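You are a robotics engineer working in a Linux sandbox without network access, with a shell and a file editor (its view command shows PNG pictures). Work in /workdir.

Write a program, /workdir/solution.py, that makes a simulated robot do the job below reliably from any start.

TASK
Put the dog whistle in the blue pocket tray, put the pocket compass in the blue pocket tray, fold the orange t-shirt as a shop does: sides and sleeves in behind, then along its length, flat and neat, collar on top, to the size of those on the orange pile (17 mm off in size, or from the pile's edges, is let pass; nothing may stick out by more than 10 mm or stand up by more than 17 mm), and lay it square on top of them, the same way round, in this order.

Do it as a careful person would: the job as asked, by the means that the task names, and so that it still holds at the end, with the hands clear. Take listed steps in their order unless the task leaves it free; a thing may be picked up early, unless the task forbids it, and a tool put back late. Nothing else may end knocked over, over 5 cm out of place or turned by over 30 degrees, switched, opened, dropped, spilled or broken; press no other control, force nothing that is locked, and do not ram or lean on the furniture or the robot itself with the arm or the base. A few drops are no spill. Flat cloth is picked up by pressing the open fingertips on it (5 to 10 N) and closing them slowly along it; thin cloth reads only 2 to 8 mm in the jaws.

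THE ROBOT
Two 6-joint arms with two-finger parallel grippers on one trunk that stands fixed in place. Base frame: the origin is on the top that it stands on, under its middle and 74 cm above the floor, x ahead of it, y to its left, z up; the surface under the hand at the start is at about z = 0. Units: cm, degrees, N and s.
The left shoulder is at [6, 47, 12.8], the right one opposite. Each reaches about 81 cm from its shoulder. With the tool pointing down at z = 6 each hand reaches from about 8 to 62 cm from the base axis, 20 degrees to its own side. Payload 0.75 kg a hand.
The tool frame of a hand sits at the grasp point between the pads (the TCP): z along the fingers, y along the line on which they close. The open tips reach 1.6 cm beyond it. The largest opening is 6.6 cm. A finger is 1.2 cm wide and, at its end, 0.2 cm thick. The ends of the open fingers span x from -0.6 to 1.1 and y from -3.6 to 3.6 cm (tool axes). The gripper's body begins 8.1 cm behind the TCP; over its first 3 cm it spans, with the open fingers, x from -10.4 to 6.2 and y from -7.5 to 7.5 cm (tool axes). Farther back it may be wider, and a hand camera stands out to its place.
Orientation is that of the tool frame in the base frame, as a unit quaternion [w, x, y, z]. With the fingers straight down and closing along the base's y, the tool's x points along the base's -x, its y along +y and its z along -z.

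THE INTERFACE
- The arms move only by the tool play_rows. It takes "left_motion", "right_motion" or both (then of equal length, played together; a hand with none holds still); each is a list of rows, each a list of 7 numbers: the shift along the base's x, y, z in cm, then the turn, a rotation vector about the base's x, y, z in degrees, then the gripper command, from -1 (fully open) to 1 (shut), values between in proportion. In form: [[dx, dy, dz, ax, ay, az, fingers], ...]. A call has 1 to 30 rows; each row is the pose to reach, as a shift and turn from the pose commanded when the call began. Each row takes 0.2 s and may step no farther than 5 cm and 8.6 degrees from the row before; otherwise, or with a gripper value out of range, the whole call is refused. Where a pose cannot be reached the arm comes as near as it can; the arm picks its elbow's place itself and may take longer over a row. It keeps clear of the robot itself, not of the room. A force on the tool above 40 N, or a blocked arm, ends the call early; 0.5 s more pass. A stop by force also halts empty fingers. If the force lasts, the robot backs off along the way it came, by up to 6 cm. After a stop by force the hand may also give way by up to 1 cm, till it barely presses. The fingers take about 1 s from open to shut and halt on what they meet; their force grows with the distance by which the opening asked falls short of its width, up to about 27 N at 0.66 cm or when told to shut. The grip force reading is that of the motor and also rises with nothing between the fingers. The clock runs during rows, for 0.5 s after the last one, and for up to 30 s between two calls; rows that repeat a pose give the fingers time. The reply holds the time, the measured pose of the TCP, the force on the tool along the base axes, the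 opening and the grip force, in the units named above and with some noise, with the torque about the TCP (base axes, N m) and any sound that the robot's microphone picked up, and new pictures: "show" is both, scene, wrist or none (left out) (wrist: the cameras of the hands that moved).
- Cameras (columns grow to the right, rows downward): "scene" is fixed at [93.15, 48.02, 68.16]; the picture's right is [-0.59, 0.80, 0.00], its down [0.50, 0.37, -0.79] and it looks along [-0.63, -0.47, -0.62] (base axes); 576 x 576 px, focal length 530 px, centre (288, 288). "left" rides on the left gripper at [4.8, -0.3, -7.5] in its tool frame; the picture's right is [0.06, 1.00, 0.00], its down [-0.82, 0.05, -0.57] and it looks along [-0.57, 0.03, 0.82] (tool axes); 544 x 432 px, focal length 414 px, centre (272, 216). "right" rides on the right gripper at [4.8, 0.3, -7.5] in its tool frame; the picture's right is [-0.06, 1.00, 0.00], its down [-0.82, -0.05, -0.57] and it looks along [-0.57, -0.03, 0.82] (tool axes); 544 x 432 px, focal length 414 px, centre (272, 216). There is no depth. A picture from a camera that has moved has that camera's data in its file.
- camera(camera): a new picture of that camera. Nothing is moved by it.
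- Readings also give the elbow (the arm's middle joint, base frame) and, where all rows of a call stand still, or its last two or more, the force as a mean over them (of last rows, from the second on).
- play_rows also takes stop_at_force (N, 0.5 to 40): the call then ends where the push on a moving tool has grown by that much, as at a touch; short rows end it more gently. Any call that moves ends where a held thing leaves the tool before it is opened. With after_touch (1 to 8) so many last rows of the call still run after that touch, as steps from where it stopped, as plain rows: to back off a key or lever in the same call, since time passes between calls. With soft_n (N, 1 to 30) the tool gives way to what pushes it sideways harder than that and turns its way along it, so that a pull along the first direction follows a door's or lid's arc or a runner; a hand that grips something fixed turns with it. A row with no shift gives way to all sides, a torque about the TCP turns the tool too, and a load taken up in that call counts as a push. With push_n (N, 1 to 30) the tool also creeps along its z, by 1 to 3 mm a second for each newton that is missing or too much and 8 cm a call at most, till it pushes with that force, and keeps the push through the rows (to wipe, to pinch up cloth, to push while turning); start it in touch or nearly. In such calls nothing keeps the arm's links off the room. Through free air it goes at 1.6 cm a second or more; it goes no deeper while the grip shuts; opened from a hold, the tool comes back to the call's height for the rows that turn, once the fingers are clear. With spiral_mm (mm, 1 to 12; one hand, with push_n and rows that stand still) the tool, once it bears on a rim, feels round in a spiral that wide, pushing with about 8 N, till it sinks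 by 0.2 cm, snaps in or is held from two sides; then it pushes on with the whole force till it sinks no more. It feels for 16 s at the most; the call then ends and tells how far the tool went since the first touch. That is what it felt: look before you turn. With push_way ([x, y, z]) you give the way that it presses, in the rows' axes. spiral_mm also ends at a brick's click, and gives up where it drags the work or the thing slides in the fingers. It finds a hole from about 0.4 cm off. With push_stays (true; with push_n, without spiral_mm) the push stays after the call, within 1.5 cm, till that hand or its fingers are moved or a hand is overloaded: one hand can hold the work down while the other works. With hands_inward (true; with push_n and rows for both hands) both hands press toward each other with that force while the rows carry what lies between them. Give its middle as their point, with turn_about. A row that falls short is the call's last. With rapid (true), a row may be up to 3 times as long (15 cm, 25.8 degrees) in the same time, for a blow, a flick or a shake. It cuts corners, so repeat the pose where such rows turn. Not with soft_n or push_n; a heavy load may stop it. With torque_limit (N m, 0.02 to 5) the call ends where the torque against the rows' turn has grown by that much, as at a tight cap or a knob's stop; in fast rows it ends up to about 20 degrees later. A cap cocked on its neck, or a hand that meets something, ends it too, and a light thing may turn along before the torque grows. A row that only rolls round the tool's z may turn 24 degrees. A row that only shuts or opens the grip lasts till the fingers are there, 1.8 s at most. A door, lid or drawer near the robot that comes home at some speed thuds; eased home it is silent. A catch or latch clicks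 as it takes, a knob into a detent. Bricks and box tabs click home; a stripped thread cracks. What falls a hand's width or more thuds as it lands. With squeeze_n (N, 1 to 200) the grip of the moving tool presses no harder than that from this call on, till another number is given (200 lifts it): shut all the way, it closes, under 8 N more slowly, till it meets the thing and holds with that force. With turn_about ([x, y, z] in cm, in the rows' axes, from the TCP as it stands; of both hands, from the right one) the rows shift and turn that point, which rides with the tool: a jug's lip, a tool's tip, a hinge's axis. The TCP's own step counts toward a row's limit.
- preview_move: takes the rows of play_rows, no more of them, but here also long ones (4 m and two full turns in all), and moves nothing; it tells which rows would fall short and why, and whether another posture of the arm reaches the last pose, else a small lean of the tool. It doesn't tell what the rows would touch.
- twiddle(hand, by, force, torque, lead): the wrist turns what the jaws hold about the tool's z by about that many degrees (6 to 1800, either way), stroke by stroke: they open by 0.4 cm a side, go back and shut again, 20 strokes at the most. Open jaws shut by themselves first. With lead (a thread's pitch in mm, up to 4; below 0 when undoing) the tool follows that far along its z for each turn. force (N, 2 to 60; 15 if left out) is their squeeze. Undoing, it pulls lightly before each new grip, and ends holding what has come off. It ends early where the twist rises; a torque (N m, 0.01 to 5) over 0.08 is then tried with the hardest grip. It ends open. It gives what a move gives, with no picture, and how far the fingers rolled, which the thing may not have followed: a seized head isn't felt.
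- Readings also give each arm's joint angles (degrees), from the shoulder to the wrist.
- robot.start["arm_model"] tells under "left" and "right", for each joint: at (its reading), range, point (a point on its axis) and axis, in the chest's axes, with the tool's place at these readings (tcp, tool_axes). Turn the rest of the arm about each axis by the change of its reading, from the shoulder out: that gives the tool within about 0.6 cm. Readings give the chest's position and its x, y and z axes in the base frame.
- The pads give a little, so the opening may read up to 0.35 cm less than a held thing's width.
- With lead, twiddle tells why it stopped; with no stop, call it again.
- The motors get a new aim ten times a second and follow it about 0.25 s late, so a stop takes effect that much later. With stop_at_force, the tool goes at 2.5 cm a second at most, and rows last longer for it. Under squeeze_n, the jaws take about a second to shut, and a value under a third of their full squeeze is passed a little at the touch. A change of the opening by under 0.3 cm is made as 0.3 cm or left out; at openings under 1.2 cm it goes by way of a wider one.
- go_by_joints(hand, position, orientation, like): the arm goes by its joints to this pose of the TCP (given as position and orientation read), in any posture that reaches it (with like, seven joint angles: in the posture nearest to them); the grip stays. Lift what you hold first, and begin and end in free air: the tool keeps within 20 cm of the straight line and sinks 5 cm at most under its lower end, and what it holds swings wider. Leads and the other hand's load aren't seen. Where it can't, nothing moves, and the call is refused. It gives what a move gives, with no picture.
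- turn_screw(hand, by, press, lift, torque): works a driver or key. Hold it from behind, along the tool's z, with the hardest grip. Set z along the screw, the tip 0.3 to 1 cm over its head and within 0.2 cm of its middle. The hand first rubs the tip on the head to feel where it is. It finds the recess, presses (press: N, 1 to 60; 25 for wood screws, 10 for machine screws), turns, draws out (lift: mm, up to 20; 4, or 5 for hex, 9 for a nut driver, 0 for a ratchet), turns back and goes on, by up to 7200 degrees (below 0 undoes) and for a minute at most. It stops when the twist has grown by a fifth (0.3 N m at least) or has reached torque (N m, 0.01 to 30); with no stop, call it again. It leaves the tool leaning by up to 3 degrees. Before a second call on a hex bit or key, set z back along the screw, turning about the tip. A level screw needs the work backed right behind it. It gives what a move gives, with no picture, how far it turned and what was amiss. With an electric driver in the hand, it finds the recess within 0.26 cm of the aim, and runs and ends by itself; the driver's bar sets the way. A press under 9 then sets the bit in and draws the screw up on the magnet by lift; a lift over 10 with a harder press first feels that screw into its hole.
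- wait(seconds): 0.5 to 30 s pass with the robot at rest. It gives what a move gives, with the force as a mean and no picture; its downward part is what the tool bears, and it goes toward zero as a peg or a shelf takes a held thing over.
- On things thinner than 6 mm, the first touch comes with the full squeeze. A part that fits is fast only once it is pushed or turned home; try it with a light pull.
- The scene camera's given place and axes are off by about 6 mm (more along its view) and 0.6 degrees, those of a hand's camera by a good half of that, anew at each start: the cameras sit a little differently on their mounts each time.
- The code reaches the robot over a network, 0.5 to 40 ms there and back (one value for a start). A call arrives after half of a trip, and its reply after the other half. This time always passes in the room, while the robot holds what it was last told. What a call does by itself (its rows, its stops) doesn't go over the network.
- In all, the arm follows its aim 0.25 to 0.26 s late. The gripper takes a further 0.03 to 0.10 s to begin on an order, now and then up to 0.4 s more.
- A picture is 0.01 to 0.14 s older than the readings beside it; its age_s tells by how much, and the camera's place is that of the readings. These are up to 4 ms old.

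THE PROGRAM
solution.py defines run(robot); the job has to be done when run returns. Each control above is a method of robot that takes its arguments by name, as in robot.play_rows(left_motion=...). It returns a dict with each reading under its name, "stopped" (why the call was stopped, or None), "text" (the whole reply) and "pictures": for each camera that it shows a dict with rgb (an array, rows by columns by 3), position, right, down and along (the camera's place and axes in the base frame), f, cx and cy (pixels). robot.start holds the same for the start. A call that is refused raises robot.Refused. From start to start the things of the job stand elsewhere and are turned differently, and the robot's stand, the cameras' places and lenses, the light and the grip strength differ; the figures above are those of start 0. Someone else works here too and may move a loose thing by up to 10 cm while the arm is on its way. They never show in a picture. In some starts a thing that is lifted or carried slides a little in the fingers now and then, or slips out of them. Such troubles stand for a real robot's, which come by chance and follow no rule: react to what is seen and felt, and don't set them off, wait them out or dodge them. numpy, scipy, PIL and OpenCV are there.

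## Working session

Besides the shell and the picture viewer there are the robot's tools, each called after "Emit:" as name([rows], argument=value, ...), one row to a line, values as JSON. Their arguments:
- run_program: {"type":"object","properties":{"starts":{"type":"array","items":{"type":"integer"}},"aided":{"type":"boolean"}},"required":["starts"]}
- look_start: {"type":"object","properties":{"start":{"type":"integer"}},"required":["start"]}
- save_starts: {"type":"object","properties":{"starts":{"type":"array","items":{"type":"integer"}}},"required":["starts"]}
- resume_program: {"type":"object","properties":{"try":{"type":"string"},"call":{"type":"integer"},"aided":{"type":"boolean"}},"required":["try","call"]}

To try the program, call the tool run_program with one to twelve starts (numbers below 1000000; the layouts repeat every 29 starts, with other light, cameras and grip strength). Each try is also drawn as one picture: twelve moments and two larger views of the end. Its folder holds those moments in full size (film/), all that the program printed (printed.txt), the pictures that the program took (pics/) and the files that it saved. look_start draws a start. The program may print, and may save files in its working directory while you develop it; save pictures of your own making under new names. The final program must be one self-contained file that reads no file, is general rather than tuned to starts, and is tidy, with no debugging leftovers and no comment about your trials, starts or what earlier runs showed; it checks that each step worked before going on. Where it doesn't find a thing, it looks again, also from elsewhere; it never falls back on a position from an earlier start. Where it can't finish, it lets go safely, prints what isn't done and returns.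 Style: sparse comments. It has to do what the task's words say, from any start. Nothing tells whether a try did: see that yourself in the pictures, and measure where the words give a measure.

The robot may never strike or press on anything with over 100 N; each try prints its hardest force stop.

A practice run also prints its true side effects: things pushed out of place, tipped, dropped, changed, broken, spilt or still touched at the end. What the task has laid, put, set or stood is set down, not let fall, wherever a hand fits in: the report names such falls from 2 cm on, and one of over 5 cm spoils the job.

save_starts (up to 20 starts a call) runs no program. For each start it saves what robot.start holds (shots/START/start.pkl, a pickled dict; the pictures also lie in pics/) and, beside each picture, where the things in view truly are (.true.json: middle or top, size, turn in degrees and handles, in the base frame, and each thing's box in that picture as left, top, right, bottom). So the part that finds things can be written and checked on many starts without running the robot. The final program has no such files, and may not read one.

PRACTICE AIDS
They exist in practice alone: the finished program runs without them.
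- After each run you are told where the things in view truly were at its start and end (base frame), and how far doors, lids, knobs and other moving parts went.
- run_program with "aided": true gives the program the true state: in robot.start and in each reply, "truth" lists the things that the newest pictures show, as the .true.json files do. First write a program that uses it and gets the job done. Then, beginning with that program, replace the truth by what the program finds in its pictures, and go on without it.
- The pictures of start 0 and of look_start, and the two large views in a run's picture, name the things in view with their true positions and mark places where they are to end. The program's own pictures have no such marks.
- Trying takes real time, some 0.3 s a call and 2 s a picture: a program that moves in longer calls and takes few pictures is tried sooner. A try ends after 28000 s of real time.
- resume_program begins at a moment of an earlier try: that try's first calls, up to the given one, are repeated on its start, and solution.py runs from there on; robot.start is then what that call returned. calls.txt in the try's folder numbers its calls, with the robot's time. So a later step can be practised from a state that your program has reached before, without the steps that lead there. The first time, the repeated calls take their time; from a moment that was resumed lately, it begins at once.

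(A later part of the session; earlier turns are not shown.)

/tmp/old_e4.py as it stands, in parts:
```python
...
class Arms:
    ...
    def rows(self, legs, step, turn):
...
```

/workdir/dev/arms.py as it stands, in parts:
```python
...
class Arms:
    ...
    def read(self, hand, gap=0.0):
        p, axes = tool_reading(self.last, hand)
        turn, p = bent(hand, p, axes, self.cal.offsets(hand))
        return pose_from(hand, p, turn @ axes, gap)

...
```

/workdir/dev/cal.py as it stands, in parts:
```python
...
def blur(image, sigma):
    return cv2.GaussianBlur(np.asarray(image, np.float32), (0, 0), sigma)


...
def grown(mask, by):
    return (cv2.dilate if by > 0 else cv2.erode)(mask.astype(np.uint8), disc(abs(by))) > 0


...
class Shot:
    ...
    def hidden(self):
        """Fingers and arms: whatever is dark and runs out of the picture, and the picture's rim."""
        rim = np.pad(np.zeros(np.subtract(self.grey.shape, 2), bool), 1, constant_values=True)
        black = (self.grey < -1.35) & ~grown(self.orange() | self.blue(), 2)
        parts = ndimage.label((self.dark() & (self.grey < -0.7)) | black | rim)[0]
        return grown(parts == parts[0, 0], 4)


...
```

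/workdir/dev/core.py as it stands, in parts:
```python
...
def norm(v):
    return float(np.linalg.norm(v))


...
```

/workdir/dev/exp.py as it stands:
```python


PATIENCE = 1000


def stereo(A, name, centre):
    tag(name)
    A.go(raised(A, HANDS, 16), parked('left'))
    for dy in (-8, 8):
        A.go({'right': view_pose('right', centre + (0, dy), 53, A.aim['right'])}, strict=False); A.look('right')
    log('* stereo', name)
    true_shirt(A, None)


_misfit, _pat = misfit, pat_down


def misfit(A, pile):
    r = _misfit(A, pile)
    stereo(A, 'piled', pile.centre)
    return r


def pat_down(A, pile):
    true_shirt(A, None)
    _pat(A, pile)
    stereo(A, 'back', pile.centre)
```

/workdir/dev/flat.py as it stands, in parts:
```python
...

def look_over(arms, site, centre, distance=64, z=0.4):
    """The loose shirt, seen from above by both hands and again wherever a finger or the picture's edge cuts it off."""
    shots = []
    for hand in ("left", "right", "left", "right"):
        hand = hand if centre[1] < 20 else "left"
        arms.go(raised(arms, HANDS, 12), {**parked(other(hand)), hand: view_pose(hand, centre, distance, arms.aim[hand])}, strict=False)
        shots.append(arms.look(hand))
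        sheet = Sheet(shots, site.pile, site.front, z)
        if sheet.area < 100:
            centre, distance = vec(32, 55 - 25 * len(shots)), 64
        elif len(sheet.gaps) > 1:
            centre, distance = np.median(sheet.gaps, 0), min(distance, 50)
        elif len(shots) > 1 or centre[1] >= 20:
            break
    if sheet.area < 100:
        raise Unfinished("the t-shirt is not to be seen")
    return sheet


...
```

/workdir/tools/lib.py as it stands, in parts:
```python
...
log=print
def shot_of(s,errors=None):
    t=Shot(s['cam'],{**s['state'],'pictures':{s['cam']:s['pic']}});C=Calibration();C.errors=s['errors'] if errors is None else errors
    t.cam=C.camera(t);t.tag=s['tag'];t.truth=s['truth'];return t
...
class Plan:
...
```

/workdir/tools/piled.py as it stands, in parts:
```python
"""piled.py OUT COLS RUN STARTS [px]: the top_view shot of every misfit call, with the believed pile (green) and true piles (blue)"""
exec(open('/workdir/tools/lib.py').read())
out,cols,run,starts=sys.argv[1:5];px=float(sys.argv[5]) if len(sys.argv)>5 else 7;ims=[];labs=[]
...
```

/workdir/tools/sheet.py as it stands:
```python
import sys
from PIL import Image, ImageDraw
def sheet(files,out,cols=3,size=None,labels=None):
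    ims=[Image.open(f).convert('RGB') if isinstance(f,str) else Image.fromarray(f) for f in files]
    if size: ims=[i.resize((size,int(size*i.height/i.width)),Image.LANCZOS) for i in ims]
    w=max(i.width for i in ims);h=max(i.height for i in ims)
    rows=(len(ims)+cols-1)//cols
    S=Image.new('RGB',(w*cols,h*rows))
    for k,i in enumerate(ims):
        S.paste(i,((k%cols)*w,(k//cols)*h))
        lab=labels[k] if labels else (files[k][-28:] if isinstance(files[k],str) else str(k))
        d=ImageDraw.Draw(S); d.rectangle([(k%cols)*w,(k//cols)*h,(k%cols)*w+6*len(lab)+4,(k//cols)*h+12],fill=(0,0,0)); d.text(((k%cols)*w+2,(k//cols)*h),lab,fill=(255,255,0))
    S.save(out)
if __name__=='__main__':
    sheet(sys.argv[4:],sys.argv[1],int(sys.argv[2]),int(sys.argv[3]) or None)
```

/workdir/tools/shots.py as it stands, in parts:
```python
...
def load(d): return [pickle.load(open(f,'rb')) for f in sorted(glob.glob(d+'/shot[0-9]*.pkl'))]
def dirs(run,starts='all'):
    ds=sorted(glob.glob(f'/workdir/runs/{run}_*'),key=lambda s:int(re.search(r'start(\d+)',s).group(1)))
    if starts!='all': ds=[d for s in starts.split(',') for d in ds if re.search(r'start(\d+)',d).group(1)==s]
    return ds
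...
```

View /workdir/view/a.png

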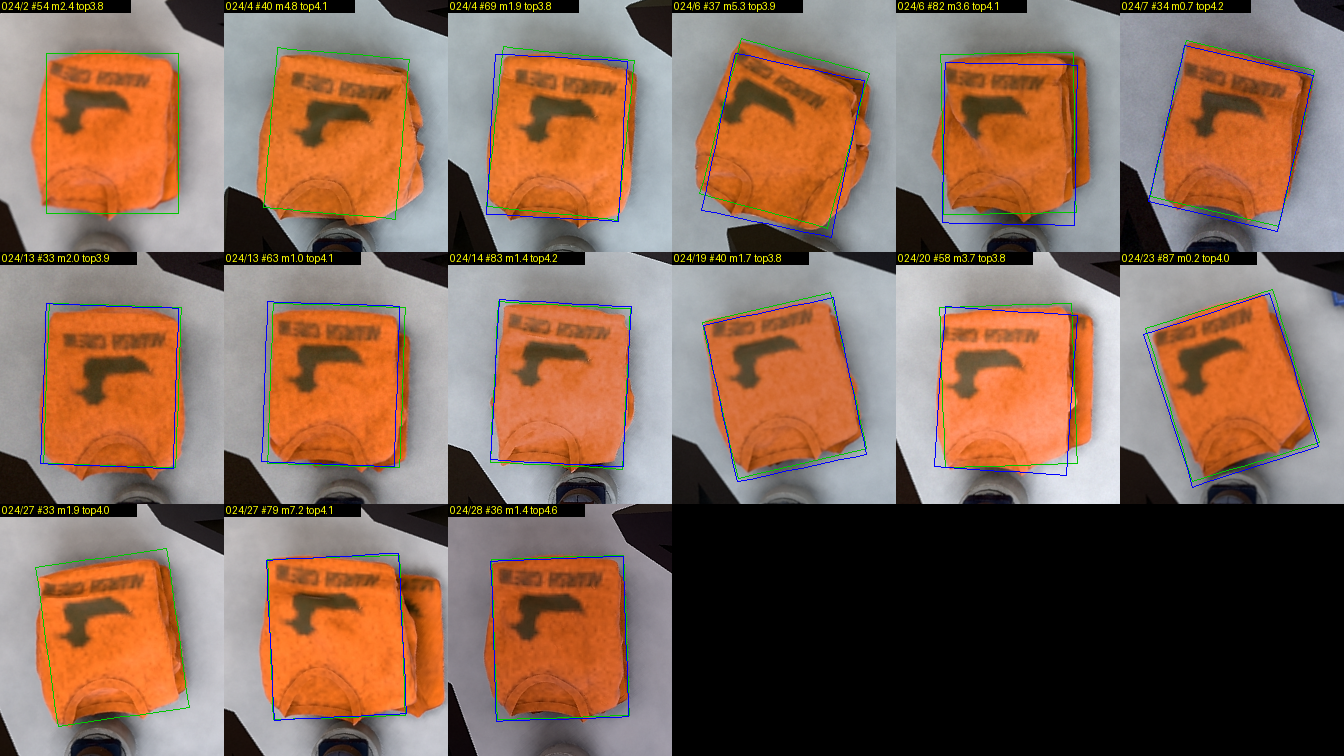

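```bash
cd /workdir; for k in 20 27 7 4; do echo == $k; grep -B4 -E 'slide_pile' runs/024_start$k/log.txt | grep -E 'push|slide_pile' | cut -c1-190 | sed 's/  */ /g; s/\[22.9 18.9\]//g'; done; grep -h -A3 'pile' runs/024_start20/log.txt | grep '   pile' | uniq | head; ls runs/024_start20 | grep -v -E 'shot|arms'
```

```text
== 20
 t=626.0 r=3967 push r p=[18.7 -2.6 5.4] e=[0. 0. 0.] tr=[3.1 4. 5.3] F=[ -3. -19. 9.] w=6.6
* t=614.9 slide_pile Box([ 21.3 -23.3] -14 ) Box([18.4 -2.6] 5 ) (Box([ 46. -29.5] 62 [15.2 10.1]) Box([42.6 0.9] -172 [21. 17.8])) -> None
 t=680.8 r=4331 push r p=[ 21.5 -23.5 7. ] e=[0. 0. 0.] tr=[2.8 4.7 6.2] F=[ 4. 15. 11.] w=6.53
* t=670.9 slide_pile Box([19.2 -3.1] 2 ) Box([ 21.4 -24.3] -6 ) (Box([ 46. -29.5] 62 [15.2 10.1])) 5.6 -> None
== 27
 t=335.8 r=2710 push r p=[18. -1.7 5.2] e=[0. 0. 0.] tr=[1.7 2. 2.2] F=[ -2. -19. 9.] w=6.6
* t=324.5 slide_pile Box([ 22.7 -27.3] 22 ) Box([17.6 -1.6] 10 ) (Box([ 47.2 -33.5] 95 [15.1 10.1]) Box([41.6 2.7] -170 [20.8 19.2])) -> None
 t=418.4 r=3359 push r p=[ 23.1 -26.6 5.1] e=[0. 0. 0.] tr=[2.8 3.1 2.9] F=[ 5. 13. 10.] w=6.45
* t=408.3 slide_pile Box([18.1 -2.4] 8 ) Box([ 22.7 -27.3] 22 ) (Box([ 47.2 -33.5] 95 [15.1 10.1])) -> None
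 t=907.3 r=5451 push r p=[18.2 0.8 5.2] e=[0. 0. 0.] tr=[5.6 8.5 7.7] F=[ -3. -18. 10.] w=6.6
* t=893.3 slide_pile Box([ 22.8 -26.8] 20 ) Box([17.8 0.8] 1 ) (Box([ 47.2 -33.5] 95 [15.1 10.1]) Box([42.3 1.2] -179 [21.2 18. ])) -> None
 t=1014.8 r=6087 push r p=[ 23. -25.9 5.1] e=[0. 0. 0.] tr=[6.1 9.6 8.6] F=[ 5. 14. 10.] w=6.41
* t=1004.0 slide_pile Box([19.1 1.1] 5 ) Box([ 22.8 -26.8] 20 ) (Box([ 47.2 -33.5] 95 [15.1 10.1])) -> None
== 7
 t=345.1 r=2648 push r p=[18.9 -2.8 5.4] e=[0. 0. 0.] tr=[2.1 1.3 2.3] F=[ -4. -17. 9.] w=6.6
* t=332.1 slide_pile Box([ 31.9 -28.2] -30 ) Box([18.8 -2.9] -11 ) (Box([ 53. -26.1] 83 [15.2 10.3]) Box([43.5 0.2] -173 [21.8 17.3])) -> None
 t=360.3 r=2684 push r p=[19. -2.8 5.4] e=[0. 0. 0.] tr=[2.2 1.3 2.5] F=[ -3. -18. 8.] w=6.6
* t=349.8 slide_pile Box([19.3 -3.8] -19 ) Box([18.8 -2.9] -11 ) (Box([ 53. -26.1] 83 [15.2 10.3]) Box([43.5 0.2] -173 [21.8 17.3])) -> None
 t=413.4 r=3123 push r p=[ 32.3 -28.3 7. ] e=[0. 0. 0.] tr=[3.1 2.3 3.4] F=[ 5. 10. 12.] w=6.55
* t=400.8 slide_pile Box([19.4 -2.9] -13 ) Box([ 32.4 -29.1] -21 ) (Box([ 53. -26.1] 83 [15.2 10.3])) 5.6 -> None
== 4
 t=419.4 r=2959 push r p=[18.8 -0.2 5.1] e=[0. 0. 0.] tr=[2.2 3. 2.1] F=[ -3. -16. 8.] w=6.59
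* t=404.4 slide_pile Box([ 31. -39.9] -24 ) Box([18.4 -0.2] -5 ) (Box([ 52.4 -34. ] 87 [15.1 10.1]) Box([43.3 2.5] -174 [22.1 17.6])) -> None
 t=434.9 r=2998 push r p=[18.9 -0.1 5.1] e=[0. 0. 0.] tr=[2.8 3. 2.3] F=[ -3. -17. 9.] w=6.59
* t=424.0 slide_pile Box([19.5 -1.7] -14 ) Box([18.4 -0.2] -5 ) (Box([ 52.4 -34. ] 87 [15.1 10.1]) Box([43.3 2.5] -174 [22.1 17.6])) -> None
 t=528.0 r=3916 push r p=[ 31.1 -39.2 5.1] e=[0. 0. 0.] tr=[3.2 3.9 2.9] F=[ 8. 9. 10.] w=6.48
* t=513.0 slide_pile Box([18.5 0. ] -2 ) Box([ 31. -39.9] -24 ) (Box([ 52.4 -34. ] 87 [15.1 10.1])) -> None
 t=542.5 r=3938 push r p=[ 31.7 -40.1 5.1] e=[0. 0. 0.] tr=[3.6 4.3 3. ] F=[12. -2. 9.] w=6.59
* t=533.0 slide_pile Box([ 30.5 -39.3] -15 ) Box([ 31. -39.9] -24 ) (Box([ 52.4 -34. ] 87 [15.1 10.1])) -> None
 t=558.2 r=3962 push r p=[ 31.5 -40. 5.1] e=[0. 0. 0.] tr=[4.2 4.2 3.1] F=[11. -3. 11.] w=6.59
* t=547.4 slide_pile Box([ 30.8 -39.5] -12 ) Box([ 31. -39.9] -24 ) (Box([ 52.4 -34. ] 87 [15.1 10.1])) -> None
 t=864.9 r=5419 push r p=[20.9 0.9 5.2] e=[0. 0. 0.] tr=[8.3 6.1 6. ] F=[ -4. -17. 8.] w=6.59
* t=849.8 slide_pile Box([ 30.8 -39.6] -11 ) Box([20.3 0.8] -0 ) (Box([ 52.4 -34. ] 87 [15.1 10.1]) Box([45.1 0.7] 180 [21.7 18. ])) -> None
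 t=922.5 r=5919 push r p=[ 31.3 -40. 6.7] e=[0. 0. 0.] tr=[8.9 7.3 6.7] F=[ 8. 8. 11.] w=6.48
* t=907.1 slide_pile Box([21.1 0.3] -6 ) Box([ 31. -40.6] -11 ) (Box([ 52.4 -34. ] 87 [15.1 10.1])) 5.6 -> None
   pile [21.0, -23.0, 3.1] 76.0
   pile [20.0, -23.0, 1.0] 74.0
   pile [21.0, -23.0, 3.1] 76.0
   pile [20.0, -23.0, 1.0] 74.0
   pile [21.0, -23.0, 3.1] 76.0
   pile [20.0, -23.0, 1.0] 74.0
   pile [21.0, -23.0, 3.1] 76.0
   pile [20.0, -23.0, 1.0] 74.0
   pile [21.0, -23.0, 3.1] 76.0
   pile [20.0, -23.0, 1.0] 74.0
calls.txt
film
film.png
log.txt
pics
printed.txt
solution.py
```

```bash
cd /workdir; python - <<'EOF'
import pickle,glob,re
for k in (2,4,6,7,13,14,19,20,23,27,28):
    print('==',k);last=None
    for f in sorted(glob.glob(f'runs/024_start{k}/shot[0-9]*.pkl')):
        s=pickle.load(open(f,'rb'))
        P=[(round(t['centre'][0],1),round(t['centre'][1],1),round(t['centre'][2],1),round(t['yaw'])) for t in s['truth'] or [] if t['name'].startswith('folded')]
        if P and P!=last and (len(P)>1 or not last or abs(P[0][0]-last[-1][0])+abs(P[0][1]-last[-1][1])>0.3): print(' ',f[-7:-4],s['tag'],P); last=P
EOF
```

```text
== 2
  000 cal1 [(29.3, -32.2, 3.1, 74), (28.3, -32.3, 1.0, 72)]
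  018 stow1 [(29.3, -32.2, 3.1, 74)]
  020 stow1 [(29.3, -32.2, 3.1, 74), (28.3, -32.3, 1.0, 72)]
  028 stow1 [(29.3, -32.2, 3.1, 74)]
  029 stow1 [(29.3, -32.2, 3.1, 74), (28.3, -32.3, 1.0, 72)]
  053 bring1 [(20.6, -2.7, 3.1, 90), (19.7, -3.1, 1.0, 87)]
  055 piled [(20.4, -3.0, 3.1, 89), (19.5, -3.2, 1.0, 86)]
  059 bring2 [(29.1, -31.7, 3.1, 79), (28.3, -31.3, 1.0, 76)]
== 4
  000 cal1 [(30.5, -39.7, 3.1, 66), (29.6, -40.1, 1.0, 63)]
  037 bring1 [(19.2, -0.9, 3.1, 74), (18.6, -2.6, 1.0, 73)]
  038 bring1 [(18.3, 0.8, 3.1, 87), (18.1, -0.9, 1.0, 85)]
  041 piled [(18.0, 0.6, 3.1, 88), (17.9, -1.0, 1.0, 87)]
  045 bring2 [(30.0, -38.5, 3.1, 75), (29.7, -39.9, 1.0, 73)]
  046 bring2 [(30.3, -38.9, 3.1, 78), (30.0, -40.1, 1.0, 76)]
  047 bring2 [(30.2, -39.0, 3.1, 79), (30.0, -40.1, 1.0, 77)]
  068 bring3 [(20.6, 0.7, 3.1, 85), (20.4, -0.9, 1.0, 84)]
  069 lay2 [(20.5, 0.8, 3.1, 87)]
  070 piled [(20.5, 0.8, 3.1, 87), (20.5, -0.9, 1.0, 84)]
  072 piled [(30.8, -38.9, 3.1, 81)]
  073 back [(30.8, -38.9, 3.1, 81), (30.6, -40.4, 1.0, 78)]
== 6
  000 cal1 [(23.9, -28.1, 3.1, 70), (23.0, -28.4, 1.0, 68)]
  010 cal1 [(23.9, -28.1, 3.1, 70)]
  011 findpile1 [(23.9, -28.1, 3.1, 70), (23.0, -28.4, 1.0, 68)]
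  034 bring1 [(21.9, 1.1, 3.1, 73), (21.6, -1.0, 1.0, 71)]
  035 bring1 [(20.7, 3.6, 3.1, 75), (20.5, 1.7, 1.0, 73)]
  036 bring1 [(20.9, 4.2, 3.1, 76), (20.8, 2.2, 1.0, 74)]
  037 lay1 [(20.1, 3.9, 3.1, 78)]
  038 piled [(20.1, 3.9, 3.1, 78), (20.3, 2.2, 1.0, 76)]
  042 bring2 [(24.0, -26.7, 3.1, 71), (24.0, -28.7, 1.0, 69)]
  045 shake2 [(24.0, -26.9, 3.1, 71), (24.0, -28.7, 1.0, 69)]
  066 shake7 [(24.1, -27.0, 3.1, 71), (24.0, -28.7, 1.0, 69)]
  077 bring3 [(21.2, -1.1, 3.1, 67), (22.0, -4.5, 1.0, 67)]
  078 bring3 [(17.8, 0.6, 3.1, 90), (19.5, -2.0, 1.0, 90)]
  082 lay3 [(17.6, 0.4, 3.1, 89)]
  083 piled [(17.6, 0.4, 3.1, 89), (19.4, -2.1, 1.0, 89)]
  085 piled [(23.6, -26.7, 3.1, 84)]
  086 back [(23.6, -26.7, 3.1, 84), (25.1, -28.9, 1.0, 84)]
== 7
  000 cal1 [(31.5, -28.2, 3.1, 60), (30.7, -28.5, 1.0, 57)]
  010 cal1 [(31.5, -28.2, 3.1, 60)]
  011 findpile1 [(31.5, -28.2, 3.1, 60), (30.7, -28.5, 1.0, 57)]
  032 bring1 [(19.0, -3.3, 3.1, 71), (18.9, -4.8, 1.0, 69)]
  033 bring1 [(18.8, -2.4, 3.1, 77), (18.8, -3.4, 1.0, 74)]
  034 lay1 [(18.7, -2.7, 3.1, 77)]
  035 piled [(18.7, -2.7, 3.1, 77), (18.8, -3.5, 1.0, 75)]
  037 piled [(31.6, -27.7, 3.1, 70)]
  038 back [(31.6, -27.7, 3.1, 70), (31.6, -29.0, 1.0, 68)]
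== 13
  000 cal1 [(6.3, -24.0, 3.1, 85), (5.3, -23.9, 1.0, 83)]
  028 left1 [(6.3, -24.0, 3.1, 85)]
  029 length1 [(6.3, -24.0, 3.1, 85), (5.3, -23.9, 1.0, 83)]
  032 bring1 [(20.0, 3.8, 3.1, 87), (18.6, 3.3, 1.0, 86)]
  033 lay1 [(20.0, 3.9, 3.1, 88)]
  034 piled [(20.0, 3.9, 3.1, 88), (18.7, 3.2, 1.0, 86)]
  038 bring2 [(6.8, -23.6, 3.1, 86), (5.5, -24.0, 1.0, 84)]
  053 hem3 [(6.3, -24.0, 3.1, 89), (5.1, -24.5, 1.0, 87)]
  058 left2 [(6.3, -24.0, 3.1, 89)]
  059 length2 [(6.3, -24.0, 3.1, 89), (5.1, -24.5, 1.0, 87)]
  062 bring3 [(19.6, 1.2, 3.1, 88), (17.0, -0.5, 1.0, 85)]
  063 lay2 [(19.6, 1.2, 3.1, 88)]
  064 piled [(19.6, 1.2, 3.1, 88), (17.1, -0.5, 1.0, 85)]
  066 piled [(6.3, -23.0, 3.1, 89)]
  067 back [(6.3, -23.0, 3.1, 89), (3.7, -24.8, 1.0, 86)]
== 14
  000 cal1 [(16.5, -22.5, 3.1, 73), (15.5, -22.7, 1.0, 71)]
  025 right1 [(16.5, -22.7, 3.1, 74), (15.5, -22.7, 1.0, 71)]
  055 left4 [(16.5, -22.7, 3.1, 74)]
  056 left4 [(16.5, -22.7, 3.1, 74), (15.5, -22.7, 1.0, 71)]
  058 left5 [(16.5, -22.7, 3.1, 74)]
  059 left5 [(16.5, -22.7, 3.1, 74), (15.5, -22.7, 1.0, 71)]
  061 left6 [(16.5, -22.7, 3.1, 74)]
  062 left6 [(16.5, -22.7, 3.1, 74), (15.5, -22.7, 1.0, 71)]
  071 right4 [(16.5, -22.7, 3.1, 74)]
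  072 left7 [(16.5, -22.7, 3.1, 74), (15.5, -22.7, 1.0, 71)]
  073 left7 [(16.5, -22.7, 3.1, 74)]
  074 left7 [(16.5, -22.7, 3.1, 74), (15.5, -22.7, 1.0, 71)]
  076 left8 [(16.5, -22.7, 3.1, 74)]
  077 left8 [(16.5, -22.7, 3.1, 74), (15.5, -22.7, 1.0, 71)]
  079 length1 [(16.5, -22.7, 3.1, 74)]
  080 length1 [(16.5, -22.7, 3.1, 74), (15.5, -22.7, 1.0, 71)]
  081 bring1 [(17.1, 2.3, 3.1, 101), (15.3, 1.1, 1.0, 95)]
  082 bring1 [(17.3, 3.0, 3.1, 87), (16.2, 4.1, 1.0, 82)]
  083 lay1 [(17.3, 3.1, 3.1, 87)]
  085 piled [(17.3, 3.1, 3.1, 87), (16.3, 4.1, 1.0, 81)]
  086 piled [(16.0, -20.9, 3.1, 77)]
  087 back [(16.0, -20.9, 3.1, 77), (15.0, -20.2, 1.0, 72)]
== 19
  000 cal1 [(29.5, -28.0, 3.1, 120), (28.9, -28.5, 1.0, 118)]
  010 cal1 [(29.5, -28.0, 3.1, 120)]
  011 findpile1 [(29.5, -28.0, 3.1, 120), (28.9, -28.5, 1.0, 118)]
  031 right1 [(29.5, -28.0, 3.1, 120)]
  032 right1 [(29.5, -28.0, 3.1, 120), (28.9, -28.5, 1.0, 118)]
  039 bring1 [(20.1, -0.2, 3.1, 103), (19.2, -1.7, 1.0, 100)]
  040 lay1 [(20.1, -0.1, 3.1, 102)]
  041 piled [(20.1, -0.1, 3.1, 102), (19.2, -1.6, 1.0, 100)]
  043 piled [(29.4, -27.6, 3.1, 109)]
  044 back [(29.4, -27.6, 3.1, 109), (28.7, -28.8, 1.0, 107)]
== 20
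  000 cal1 [(21.0, -23.0, 3.1, 76), (20.0, -23.0, 1.0, 74)]
  010 cal1 [(21.0, -23.0, 3.1, 76)]
  012 findpile1 [(21.0, -23.0, 3.1, 76), (20.0, -23.0, 1.0, 74)]
  028 right1 [(21.0, -23.0, 3.1, 76)]
  029 left1 [(21.0, -23.0, 3.1, 76), (20.0, -23.0, 1.0, 74)]
  030 left1 [(21.0, -23.0, 3.1, 76)]
  031 left1 [(21.0, -23.0, 3.1, 76), (20.0, -23.0, 1.0, 74)]
  033 left2 [(21.0, -23.0, 3.1, 76)]
  034 left2 [(21.0, -23.0, 3.1, 76), (20.0, -23.0, 1.0, 74)]
  036 left3 [(21.0, -23.0, 3.1, 76)]
  037 left3 [(21.0, -23.0, 3.1, 76), (20.0, -23.0, 1.0, 74)]
  046 right2 [(21.0, -23.0, 3.1, 76)]
  047 left4 [(21.0, -23.0, 3.1, 76), (20.0, -23.0, 1.0, 74)]
  048 left4 [(21.0, -23.0, 3.1, 76)]
  049 left4 [(21.0, -23.0, 3.1, 76), (20.0, -23.0, 1.0, 74)]
  051 left5 [(21.0, -23.0, 3.1, 76)]
  052 left5 [(21.0, -23.0, 3.1, 76), (20.0, -23.0, 1.0, 74)]
  056 bring1 [(19.1, -2.8, 3.1, 90), (19.1, -5.7, 1.0, 86)]
  058 lay1 [(18.4, -2.7, 3.1, 86)]
  059 piled [(18.4, -2.7, 3.1, 86), (19.0, -5.8, 1.0, 86)]
  061 piled [(20.4, -23.1, 3.1, 80)]
  062 back [(20.4, -23.1, 3.1, 80), (20.6, -25.8, 1.0, 80)]
== 23
  000 cal1 [(11.2, -21.4, 3.1, 108), (10.3, -22.4, 1.0, 105)]
  077 right3 [(11.2, -21.4, 3.1, 107), (10.3, -22.5, 1.0, 105)]
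  084 bring1 [(17.6, -0.9, 3.1, 125), (16.9, -1.5, 1.0, 122)]
  085 bring1 [(17.4, 0.2, 3.1, 109), (16.3, -0.9, 1.0, 106)]
  086 bring1 [(17.4, 0.1, 3.1, 108), (16.3, -1.0, 1.0, 105)]
  087 lay1 [(17.4, 0.2, 3.1, 108)]
  088 piled [(17.4, 0.2, 3.1, 108), (16.3, -1.0, 1.0, 105)]
  090 piled [(10.5, -21.0, 3.1, 107)]
  091 back [(10.5, -21.0, 3.1, 107), (9.3, -22.3, 1.0, 104)]
== 27
  000 cal1 [(22.5, -27.1, 3.1, 112), (21.6, -27.9, 1.0, 109)]
  010 cal1 [(22.5, -27.1, 3.1, 112)]
  011 findpile1 [(22.5, -27.1, 3.1, 112), (21.6, -27.9, 1.0, 109)]
  032 bring1 [(17.9, -2.0, 3.1, 98), (16.7, -3.4, 1.0, 96)]
  034 piled [(17.8, -2.0, 3.1, 98), (16.7, -3.4, 1.0, 96)]
  038 bring2 [(22.5, -26.4, 3.1, 110), (21.7, -27.6, 1.0, 108)]
  075 length2 [(22.5, -26.4, 3.1, 110)]
  076 length2 [(22.5, -26.4, 3.1, 110), (21.7, -27.6, 1.0, 108)]
  077 bring3 [(18.0, 1.0, 3.1, 92), (16.2, -5.5, 1.0, 89)]
  079 lay2 [(18.0, 0.9, 3.1, 93)]
  080 piled [(18.0, 0.9, 3.1, 93), (16.2, -5.5, 1.0, 89)]
  084 off2 [(19.0, 1.2, 3.1, 95), (17.2, -5.4, 1.0, 91)]
  086 bring4 [(22.7, -26.0, 3.1, 110), (22.7, -32.2, 1.0, 105)]
  087 bring4 [(22.7, -32.2, 1.0, 105), (22.7, -26.0, 3.1, 110)]
== 28
  000 cal1 [(31.2, -45.0, 3.1, 88), (30.2, -45.1, 1.0, 86)]
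  015 stow2 [(31.2, -45.0, 3.1, 88)]
  016 stow2 [(31.2, -45.0, 3.1, 88), (30.2, -45.1, 1.0, 86)]
  035 bring1 [(21.4, -0.1, 3.1, 92), (20.4, -0.7, 1.0, 89)]
  036 lay1 [(21.4, -0.1, 3.1, 92)]
  037 piled [(21.4, -0.1, 3.1, 92), (20.4, -0.7, 1.0, 89)]
  039 piled [(31.3, -44.6, 3.1, 89)]
  040 back [(31.3, -44.6, 3.1, 89), (30.3, -44.9, 1.0, 86)]
```

```bash
cd /workdir; cat > tools/shear.py <<'EOF'
"""shear.py RUN: offset of the lower pile shirt from the upper one (pile frame), after each slide"""
import pickle,glob,re,sys,numpy as np
for d in sorted(glob.glob(f'/workdir/runs/{sys.argv[1]}_start*'),key=lambda s:int(s.split('start')[1])):
    out=[];last=None
    for f in sorted(glob.glob(d+'/shot[0-9]*.pkl')):
        s=pickle.load(open(f,'rb'))
        P=sorted([t for t in s['truth'] or [] if t['name'].startswith('folded')],key=lambda t:t['centre'][2])
        if len(P)>1:
            c=np.array(P[1]['centre'][:2]);a=np.radians(P[1]['yaw']-90);o=np.array(P[0]['centre'][:2])-c
            if last is None or np.linalg.norm(c-last)>0.7: out.append(f"{s['tag']}({o@[np.cos(a),np.sin(a)]:.1f},{o@[-np.sin(a),np.cos(a)]:.1f})");last=c
    print(d.split('start')[1],*out)
EOF
python tools/shear.py 022; python tools/shear.py 020; grep -n "push_n" dev_022/exp.py dev_022/pile.py
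```

```text
1 cal1(-1.3,-0.6) bring1(-1.4,-1.3) back(-1.4,-1.3)
3 cal1(-1.3,-1.1) bring1(-1.1,-0.8) back(-1.4,-1.4)
4 cal1(-0.7,-0.7) bring1(-0.2,-1.3) bring1(-0.4,-2.0) back(-0.2,-1.2)
7 cal1(-0.5,-0.7) bring1(-0.9,0.1) bring1(-1.0,-0.4) bring2(-0.5,-0.6)
12 cal1(-0.7,-0.7)
13 cal1(-1.0,0.0) bring1(-1.3,-0.6) back(-1.2,-0.8)
14 cal1(-0.9,-0.5)
16 cal1(-1.0,0.0) bring1(-0.8,-0.6) bring1(-0.9,-0.9) back(-0.9,-0.7)
20 cal1(-1.0,-0.2)
23 cal1(-1.2,-0.7)
24 cal1(-1.0,-0.1) bring1(-0.9,-1.0) bring1(-0.9,-1.0) back(-1.1,-0.8)
28 cal1(-1.0,-0.1)
0 cal(-0.9,-0.1) pile(-0.9,-0.1) back(-1.0,0.0)
2 cal(-0.9,-0.4)
5 cal(-0.9,-0.2) pile(-0.9,-0.5) back(-0.8,-0.4)
6 cal(-0.7,-0.6)
7 cal(-0.5,-0.7)
8 cal(-0.9,-0.2) pile(-0.5,-0.5) back(-0.2,-0.4)
9 cal(-0.8,-0.5) pile(-0.6,-0.9) back(-0.5,-1.1)
10 cal(-1.0,0.0) pile(-1.2,-0.8) back(-1.0,-0.2)
21 cal(-1.1,-0.5) pile(-1.1,-1.1) back(-1.1,-0.6)
22 cal(-1.3,-0.9) pile(-1.3,-1.1) piled(-1.2,-0.8) back(-1.2,-1.0)
25 cal(-1.2,-0.9) pile(-1.3,-1.1) back(-1.2,-1.1)
26 cal(-1.0,-0.2)
dev_022/exp.py:25:        A.move({'right': q, 'rows': 2}, {'right': q, 'rows': 3}, push_n=force, push_way=[0, 0, -1])
dev_022/pile.py:85:              push_n=force, push_way=[0, 0, -1])
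```

```bash
cd /workdir; python -c "
from PIL import Image
im=Image.open('runs/024_start19/film.png');print(im.size)
w,h=im.size
im.crop((0,int(h*0.55),w,h)).save('view/a.png')"; ls runs/024_start19/film; python - <<'EOF'
import pickle
s=pickle.load(open('/workdir/runs/024_start19/shot044.pkl','rb'))
for t in s['truth']: print(t)
EOF
```

```text
(1280, 1000)
00_0s.png
01_16s.png
02_71s.png
03_93s.png
04_121s.png
05_144s.png
06_204s.png
07_242s.png
08_314s.png
09_369s.png
10_459s.png
11_532s.png
{'name': 'dog whistle', 'centre': [55.3, -34.2, 1.3], 'size': [5.2, 2.0, 1.8], 'yaw': 22.0, 'tilt': 0, 'foot_top_z': [0.4, 2.2]}
{'name': 'blue pocket tray', 'top': [54.5, -31.5, 0.4], 'size': [14.4, 9.4], 'yaw': 95.0}
{'name': 'pocket compass', 'centre': [54.4, -28.4, 1.3], 'size': [4.6, 4.6, 1.8], 'yaw': 110.0, 'tilt': 0, 'foot_top_z': [0.4, 2.2]}
{'name': 'orange t-shirt', 'centre': [31.0, -26.9, 5.5], 'corners': [[41.9, -32.4, 6.1], [37.3, -15.9, 6.7], [16.8, -24.5, 5.5], [24.9, -39.3, 5.2]], 'top_z': 7.8, 'own_corners': [[26.8, -38.7, 4.0], [21.9, -24.1, 4.3], [27.3, -30.0, 6.0], [24.8, -26.8, 6.0]], 'lies_open': 0.28, 'neck': [18.9, -29.1, 4.3]}
{'name': 'folded orange t-shirt', 'centre': [29.4, -27.6, 3.1], 'size': [18.9, 22.9, 2.1], 'yaw': 109.0, 'tilt': 0, 'foot_top_z': [2.1, 4.2]}
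{'name': 'folded orange t-shirt', 'centre': [28.7, -28.8, 1.0], 'size': [18.9, 22.9, 2.1], 'yaw': 107.0, 'tilt': 0, 'foot_top_z': [-0.2, 2.2]}
```

View /workdir/view/a.png

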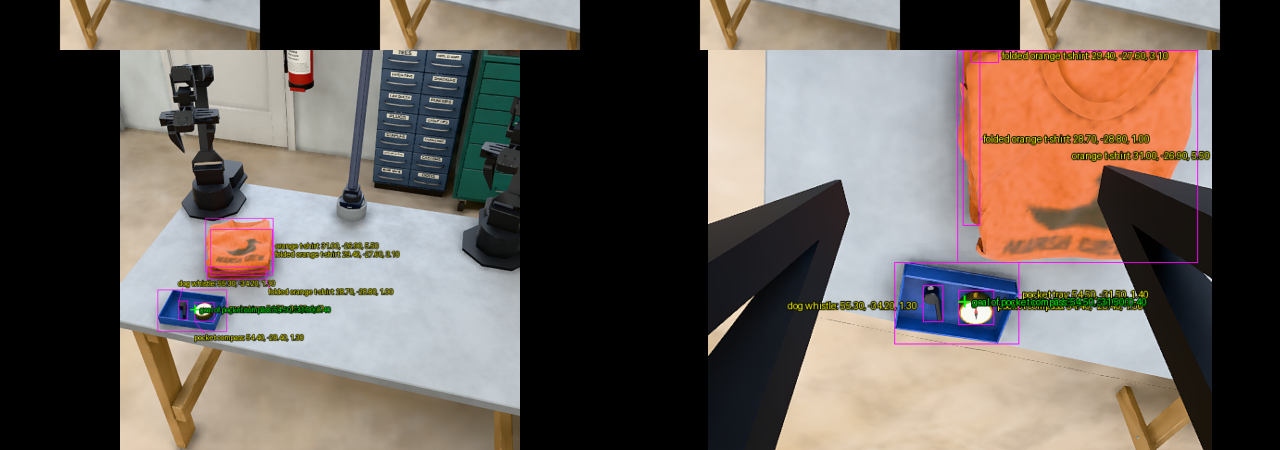

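```bash
cd /workdir; cat > tools/chain.py <<'EOF'
"""chain.py OUT RUN STARTS [px] [stages]: for each finished packet the spread, half, strip and packet views, one column each"""
exec(open('/workdir/tools/lib.py').read())
out,run,starts=sys.argv[1:4];px=float(sys.argv[4]) if len(sys.argv)>4 else 5;want=(sys.argv[5] if len(sys.argv)>5 else 'left,length').split(',')
BOX=dict(hem=((7,59),(-25,38)),right=((7,59),(-12,30)),left=((7,59),(-11,13)),length=((29,59),(-11,13)))
cols=[]
for r in run.split('+'):
  for d in dirs(r,starts):
    groups=[];cur=[];last={};tag=''
    for l in open(d+'/log.txt'):
        m=re.match(r'   shot (\d+) \w+ ([a-z]+)',l)
        if m: cur.append(int(m[1]));tag=m[2]
        elif l.startswith('* t='):
            if ' look_over' in l and cur:
                last[tag]=cur
                if tag=='length': groups.append(dict(last))
            cur=[]
    for G in groups:
        col=[]
        for name in want:
            P=None
            for j in G[name][::-1]:
                sh=shot_of(pickle.load(open(d+f'/shot{j:03d}.pkl','rb')));z=dict(hem=.4,right=.6,left=1,length=1.5)[name];Q=Plan(sh,*BOX[name],px,z)
                if P is None: P=Q;continue
                sh.rgb=np.repeat(255*np.uint8(~grown(sh.hidden(),4))[...,None],3,2);M=Plan(sh,*BOX[name],px,z).im[...,0]>200
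                P.im[M]=Q.im[M]
            g=np.log(P.im.astype(np.float32).mean(-1)+4);P.im=np.uint8(np.clip(P.im*np.exp(1.5*(g-blur(g,px*1.2)))[...,None],0,255))
            if not col: cv2.putText(P.im,f"{d.split('start')[1]} #{G[name][0]}",(2,12),0,.45,(0,0,255))
            col.append(P.im)
        w=max(c.shape[1] for c in col);cols.append(np.vstack([np.pad(c,((0,2),(0,w-c.shape[1]+2),(0,0))) for c in col]))
n=max(1,1500//cols[0].shape[1]);rows=[np.hstack(cols[i:i+n]) for i in range(0,len(cols),n)]
from PIL import Image
Image.fromarray(np.vstack([np.pad(r,((0,0),(0,rows[0].shape[1]-r.shape[1]),(0,0))) for r in rows])).save(out)
EOF
OMP_NUM_THREADS=1 python tools/chain.py view/a.png 024 all 7
```

```text
(no output)
```

View /workdir/view/a.png

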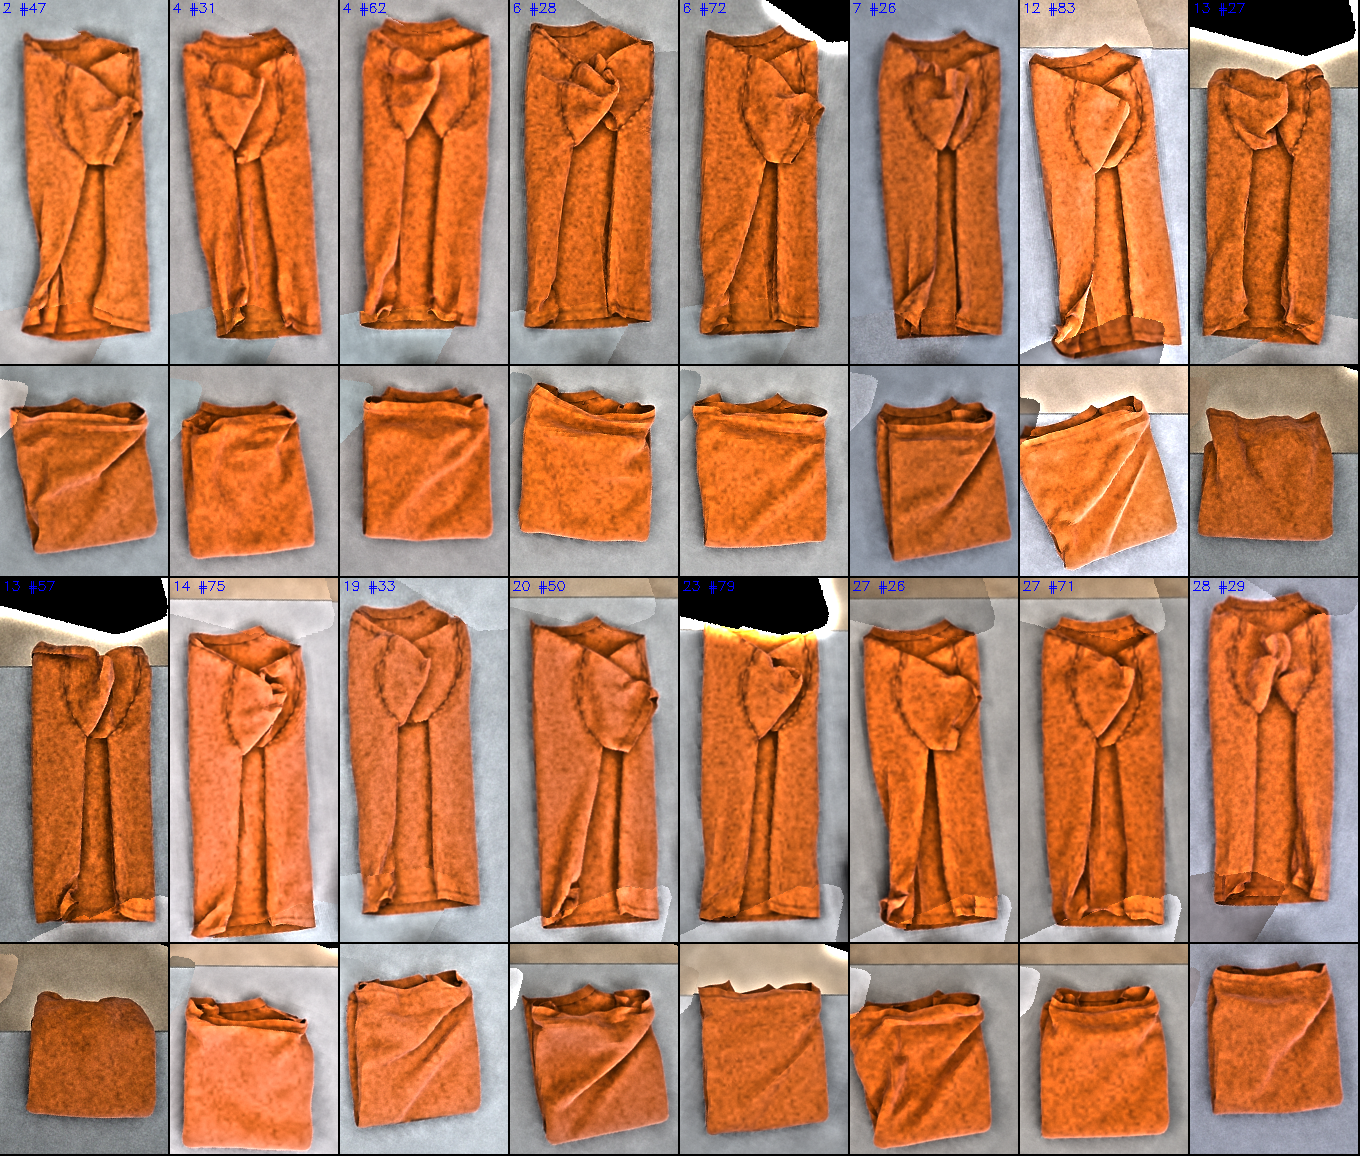

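```bash
cd /workdir; for k in 2 4 6 7 12 13 14 19 20 23 27 28; do grep -B7 -E ' fold_length' runs/024_start$k/log.txt | grep -E 'push|fold_length' -A1 | grep -E 'push|move|settle' | head -6 | awk -v k=$k '/push/{c=0} {c++; if(c<=2) print k, $0}' | sed -E 's/r=[0-9]+ //; s/tr=\[[^]]*\] //g; s/  */ /g; s/\[ /[/g' | cut -c1-170; done
```

```text
2 t=425.5 push l p=[13.7 6.7 1.9] e=[0. 0. 0.] F=[-3. 5. 10.] w=0.35 | r p=[14.5 -6. 2.2] e=[0. 0. 0.] F=[-6. -7. 13.] w=0.35
2 t=430.3 move l p=[49.9 8.7 3.6] e=[0.1 0.5 0.1] F=[-12. 7. 2.] w=0.35 | r p=[49.9 -6.3 3.1] e=[-0.1 -0.6 -0.3] F=[-14. -9. 4.] w=0.32
4 t=381.3 push l p=[13.3 4.9 2.2] e=[0. 0. 0.] F=[-5. 4. 10.] w=0.29 | r p=[14. -6.1 2.2] e=[0. 0. 0.] F=[-6. -6. 10.] w=0.25
4 t=386.3 move l p=[50.6 9.6 3. ] e=[0.1 0.7 -0.3] F=[-19. 10. -1.] w=0.29 | r p=[51.1 -3.7 3. ] e=[-0. -0.7 -0.5] F=[-13. -11. 2.] w=0.22
4 t=822.1 push l p=[15.1 7.2 2.1] e=[0. 0. 0.] F=[-6. 10. 10.] w=0.36 | r p=[15.2 -4.6 2.2] e=[0. 0. 0.] F=[-4. -3. 11.] w=0.36
4 t=827.3 move l p=[52.6 7.7 2.9] e=[-0.1 0.6 -0.5] F=[-16. 9. 2.] w=0.36 | r p=[51.5 -6.3 3.5] e=[0. -0.5 0. ] F=[-7. -5. 4.] w=0.32
6 t=337.5 push l p=[15.3 8.2 2.1] e=[0. 0. 0.] F=[-5. 8. 11.] w=0.32 | r p=[15.3 -4.4 2.2] e=[0. 0. 0.] F=[-6. -8. 10.] w=0.25
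6 t=342.7 move l p=[52. 9. 3.4] e=[-0. 0.4 -0.1] F=[-15. 9. 2.] w=0.32 | r p=[51.1 -6.2 3.2] e=[0.1 -0.5 -0.2] F=[-16. -9. 3.] w=0.25
6 t=1029.3 push l p=[13.9 7. 2.1] e=[0. 0. 0.] F=[-5. 8. 10.] w=0.36 | r p=[14.9 -4.7 2. ] e=[0. 0. 0.] F=[-4. -5. 11.] w=0.32
6 t=1034.5 move l p=[51.8 8.8 3.1] e=[0.1 0.7 -0.3] F=[-16. 9. 2.] w=0.36 | r p=[50.4 -5.7 3.4] e=[0. -0.3 -0. ] F=[-16. -9. 2.] w=0.32
7 t=309.5 push l p=[13.5 4.7 2.3] e=[0. 0. 0.] F=[-6. 9. 11.] w=0.18 | r p=[14.4 -6.5 2.4] e=[0. 0. 0.] F=[-6. -8. 10.] w=0.34
7 t=314.6 move l p=[51. 7. 2.9] e=[0. 0.6 -0.5] F=[-18. 11. 2.] w=0.16 | r p=[50.3 -6.7 3.5] e=[0.1 -0.6 0.1] F=[-17. -10. 4.] w=0.31
12 t=957.0 push l p=[10.7 5.6 1.9] e=[0. 0. 0.] F=[-5. 9. 10.] w=0.23 | r p=[12.7 -7.3 2.2] e=[0. 0. 0.] F=[-7. -8. 11.] w=0.34
12 t=962.3 move l p=[49. 11.5 3. ] e=[0.4 0.8 -0.2] F=[-21. 9. 1.] w=0.19 | r p=[49.9 -4.1 3.4] e=[-0.1 -0.5 -0.1] F=[-15. -12. 4.] w=0.3
13 t=322.3 push l p=[13.7 8.8 1.9] e=[0. 0. 0.] F=[-5. 8. 9.] w=0.38 | r p=[12.6 -4.2 2.2] e=[0. 0. 0.] F=[-5. -9. 9.] w=0.3
13 t=327.5 move l p=[50.4 9.2 3.3] e=[-0. 0.5 -0.1] F=[-15. 9. 1.] w=0.37 | r p=[51.2 -6. 3.1] e=[0.1 -0.5 -0.4] F=[-5. -2. 2.] w=0.29
13 t=738.4 push l p=[12.8 6.3 1.9] e=[0. 0. 0.] F=[-5. 8. 10.] w=0.44 | r p=[12.9 -6.9 2.3] e=[0. 0. 0.] F=[-6. -8. 10.] w=0.34
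13 t=743.4 move l p=[50.1 6.9 3.5] e=[-0.1 0.3 -0. ] F=[-15. 11. -0.] w=0.4 | r p=[50.2 -8.1 3.1] e=[-0. -0.5 -0.1] F=[-17. -7. 3.] w=0.33
14 t=901.9 push l p=[10.6 7.4 2.1] e=[0. 0. 0.] F=[-4. 5. 10.] w=0.4 | r p=[11.7 -5.4 2. ] e=[0. 0. 0.] F=[-3. -8. 10.] w=0.2
14 t=907.0 move l p=[48.5 9.7 3.5] e=[0. 0.6 0.1] F=[-17. 10. 1.] w=0.36 | r p=[47.9 -5.1 3.4] e=[0.3 -0.6 -0. ] F=[-16. -12. -0.] w=0.2
19 t=411.0 push l p=[13.9 7.7 1.9] e=[0. 0. 0.] F=[-4. 4. 11.] w=0.25 | r p=[15. -4.4 2.2] e=[0. 0. 0.] F=[-5. -8. 11.] w=0.37
19 t=416.1 move l p=[51.9 10.8 3.1] e=[-0. 0.6 -0.2] F=[-20. 10. 0.] w=0.25 | r p=[50.8 -3.9 3.1] e=[-0. -0.7 -0.4] F=[-16. -11. 2.] w=0.28
20 t=592.1 push l p=[11.6 6.2 2. ] e=[0. 0. 0.] F=[-4. 7. 9.] w=0.26 | r p=[12.8 -5.9 2.3] e=[0. 0. 0.] F=[-5. -9. 10.] w=0.34
20 t=597.1 move l p=[49.5 9.3 3.2] e=[0. 0.8 -0.1] F=[-15. 9. 2.] w=0.26 | r p=[49.1 -5.3 3.5] e=[-0. -0.5 0. ] F=[-16. -12. 3.] w=0.34
23 t=1033.6 push l p=[12.4 7.9 2. ] e=[0. 0. 0.] F=[-5. 8. 10.] w=0.29 | r p=[13. -4.9 2.1] e=[0. 0. 0.] F=[-3. -4. 11.] w=0.29
23 t=1038.7 move l p=[51. 8.6 3.2] e=[0. 0.4 -0.2] F=[-18. 11. 1.] w=0.29 | r p=[50.2 -6. 3.2] e=[-0. -0.6 -0.1] F=[-14. -9. 2.] w=0.29
27 t=301.6 push l p=[11.7 6. 2. ] e=[0. 0. 0.] F=[-4. 6. 9.] w=0.29 | r p=[13. -6. 2.2] e=[0. 0. 0.] F=[-7. -8. 11.] w=0.33
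27 t=306.7 move l p=[48.7 10.2 3.3] e=[0. 0.7 -0.1] F=[-16. 10. 1.] w=0.27 | r p=[48.7 -4.4 3.2] e=[-0. -0.7 -0.2] F=[-17. -12. 1.] w=0.33
27 t=866.1 push l p=[11.8 6.2 2. ] e=[0. 0. 0.] F=[-5. 9. 10.] w=0.34 | r p=[12.2 -5.4 2.2] e=[0. 0. 0.] F=[-5. -9. 11.] w=0.33
27 t=871.1 move l p=[49.5 8.3 3.5] e=[0. 0.5 -0. ] F=[-16. 12. -0.] w=0.34 | r p=[50.2 -5.6 3. ] e=[0. -0.6 -0.2] F=[-18. -10. 2.] w=0.31
28 t=332.1 push l p=[15.2 7.4 2. ] e=[0. 0. 0.] F=[-6. 6. 8.] w=0.32 | r p=[15.8 -4.9 2.1] e=[0. 0. 0.] F=[-7. -8. 10.] w=0.4
28 t=337.1 move l p=[52.5 8.9 3.4] e=[-0.2 0.4 -0. ] F=[-14. 8. 1.] w=0.3 | r p=[52.1 -5.2 3.4] e=[-0.2 -0.4 -0.1] F=[-17. -11. 2.] w=0.4
```

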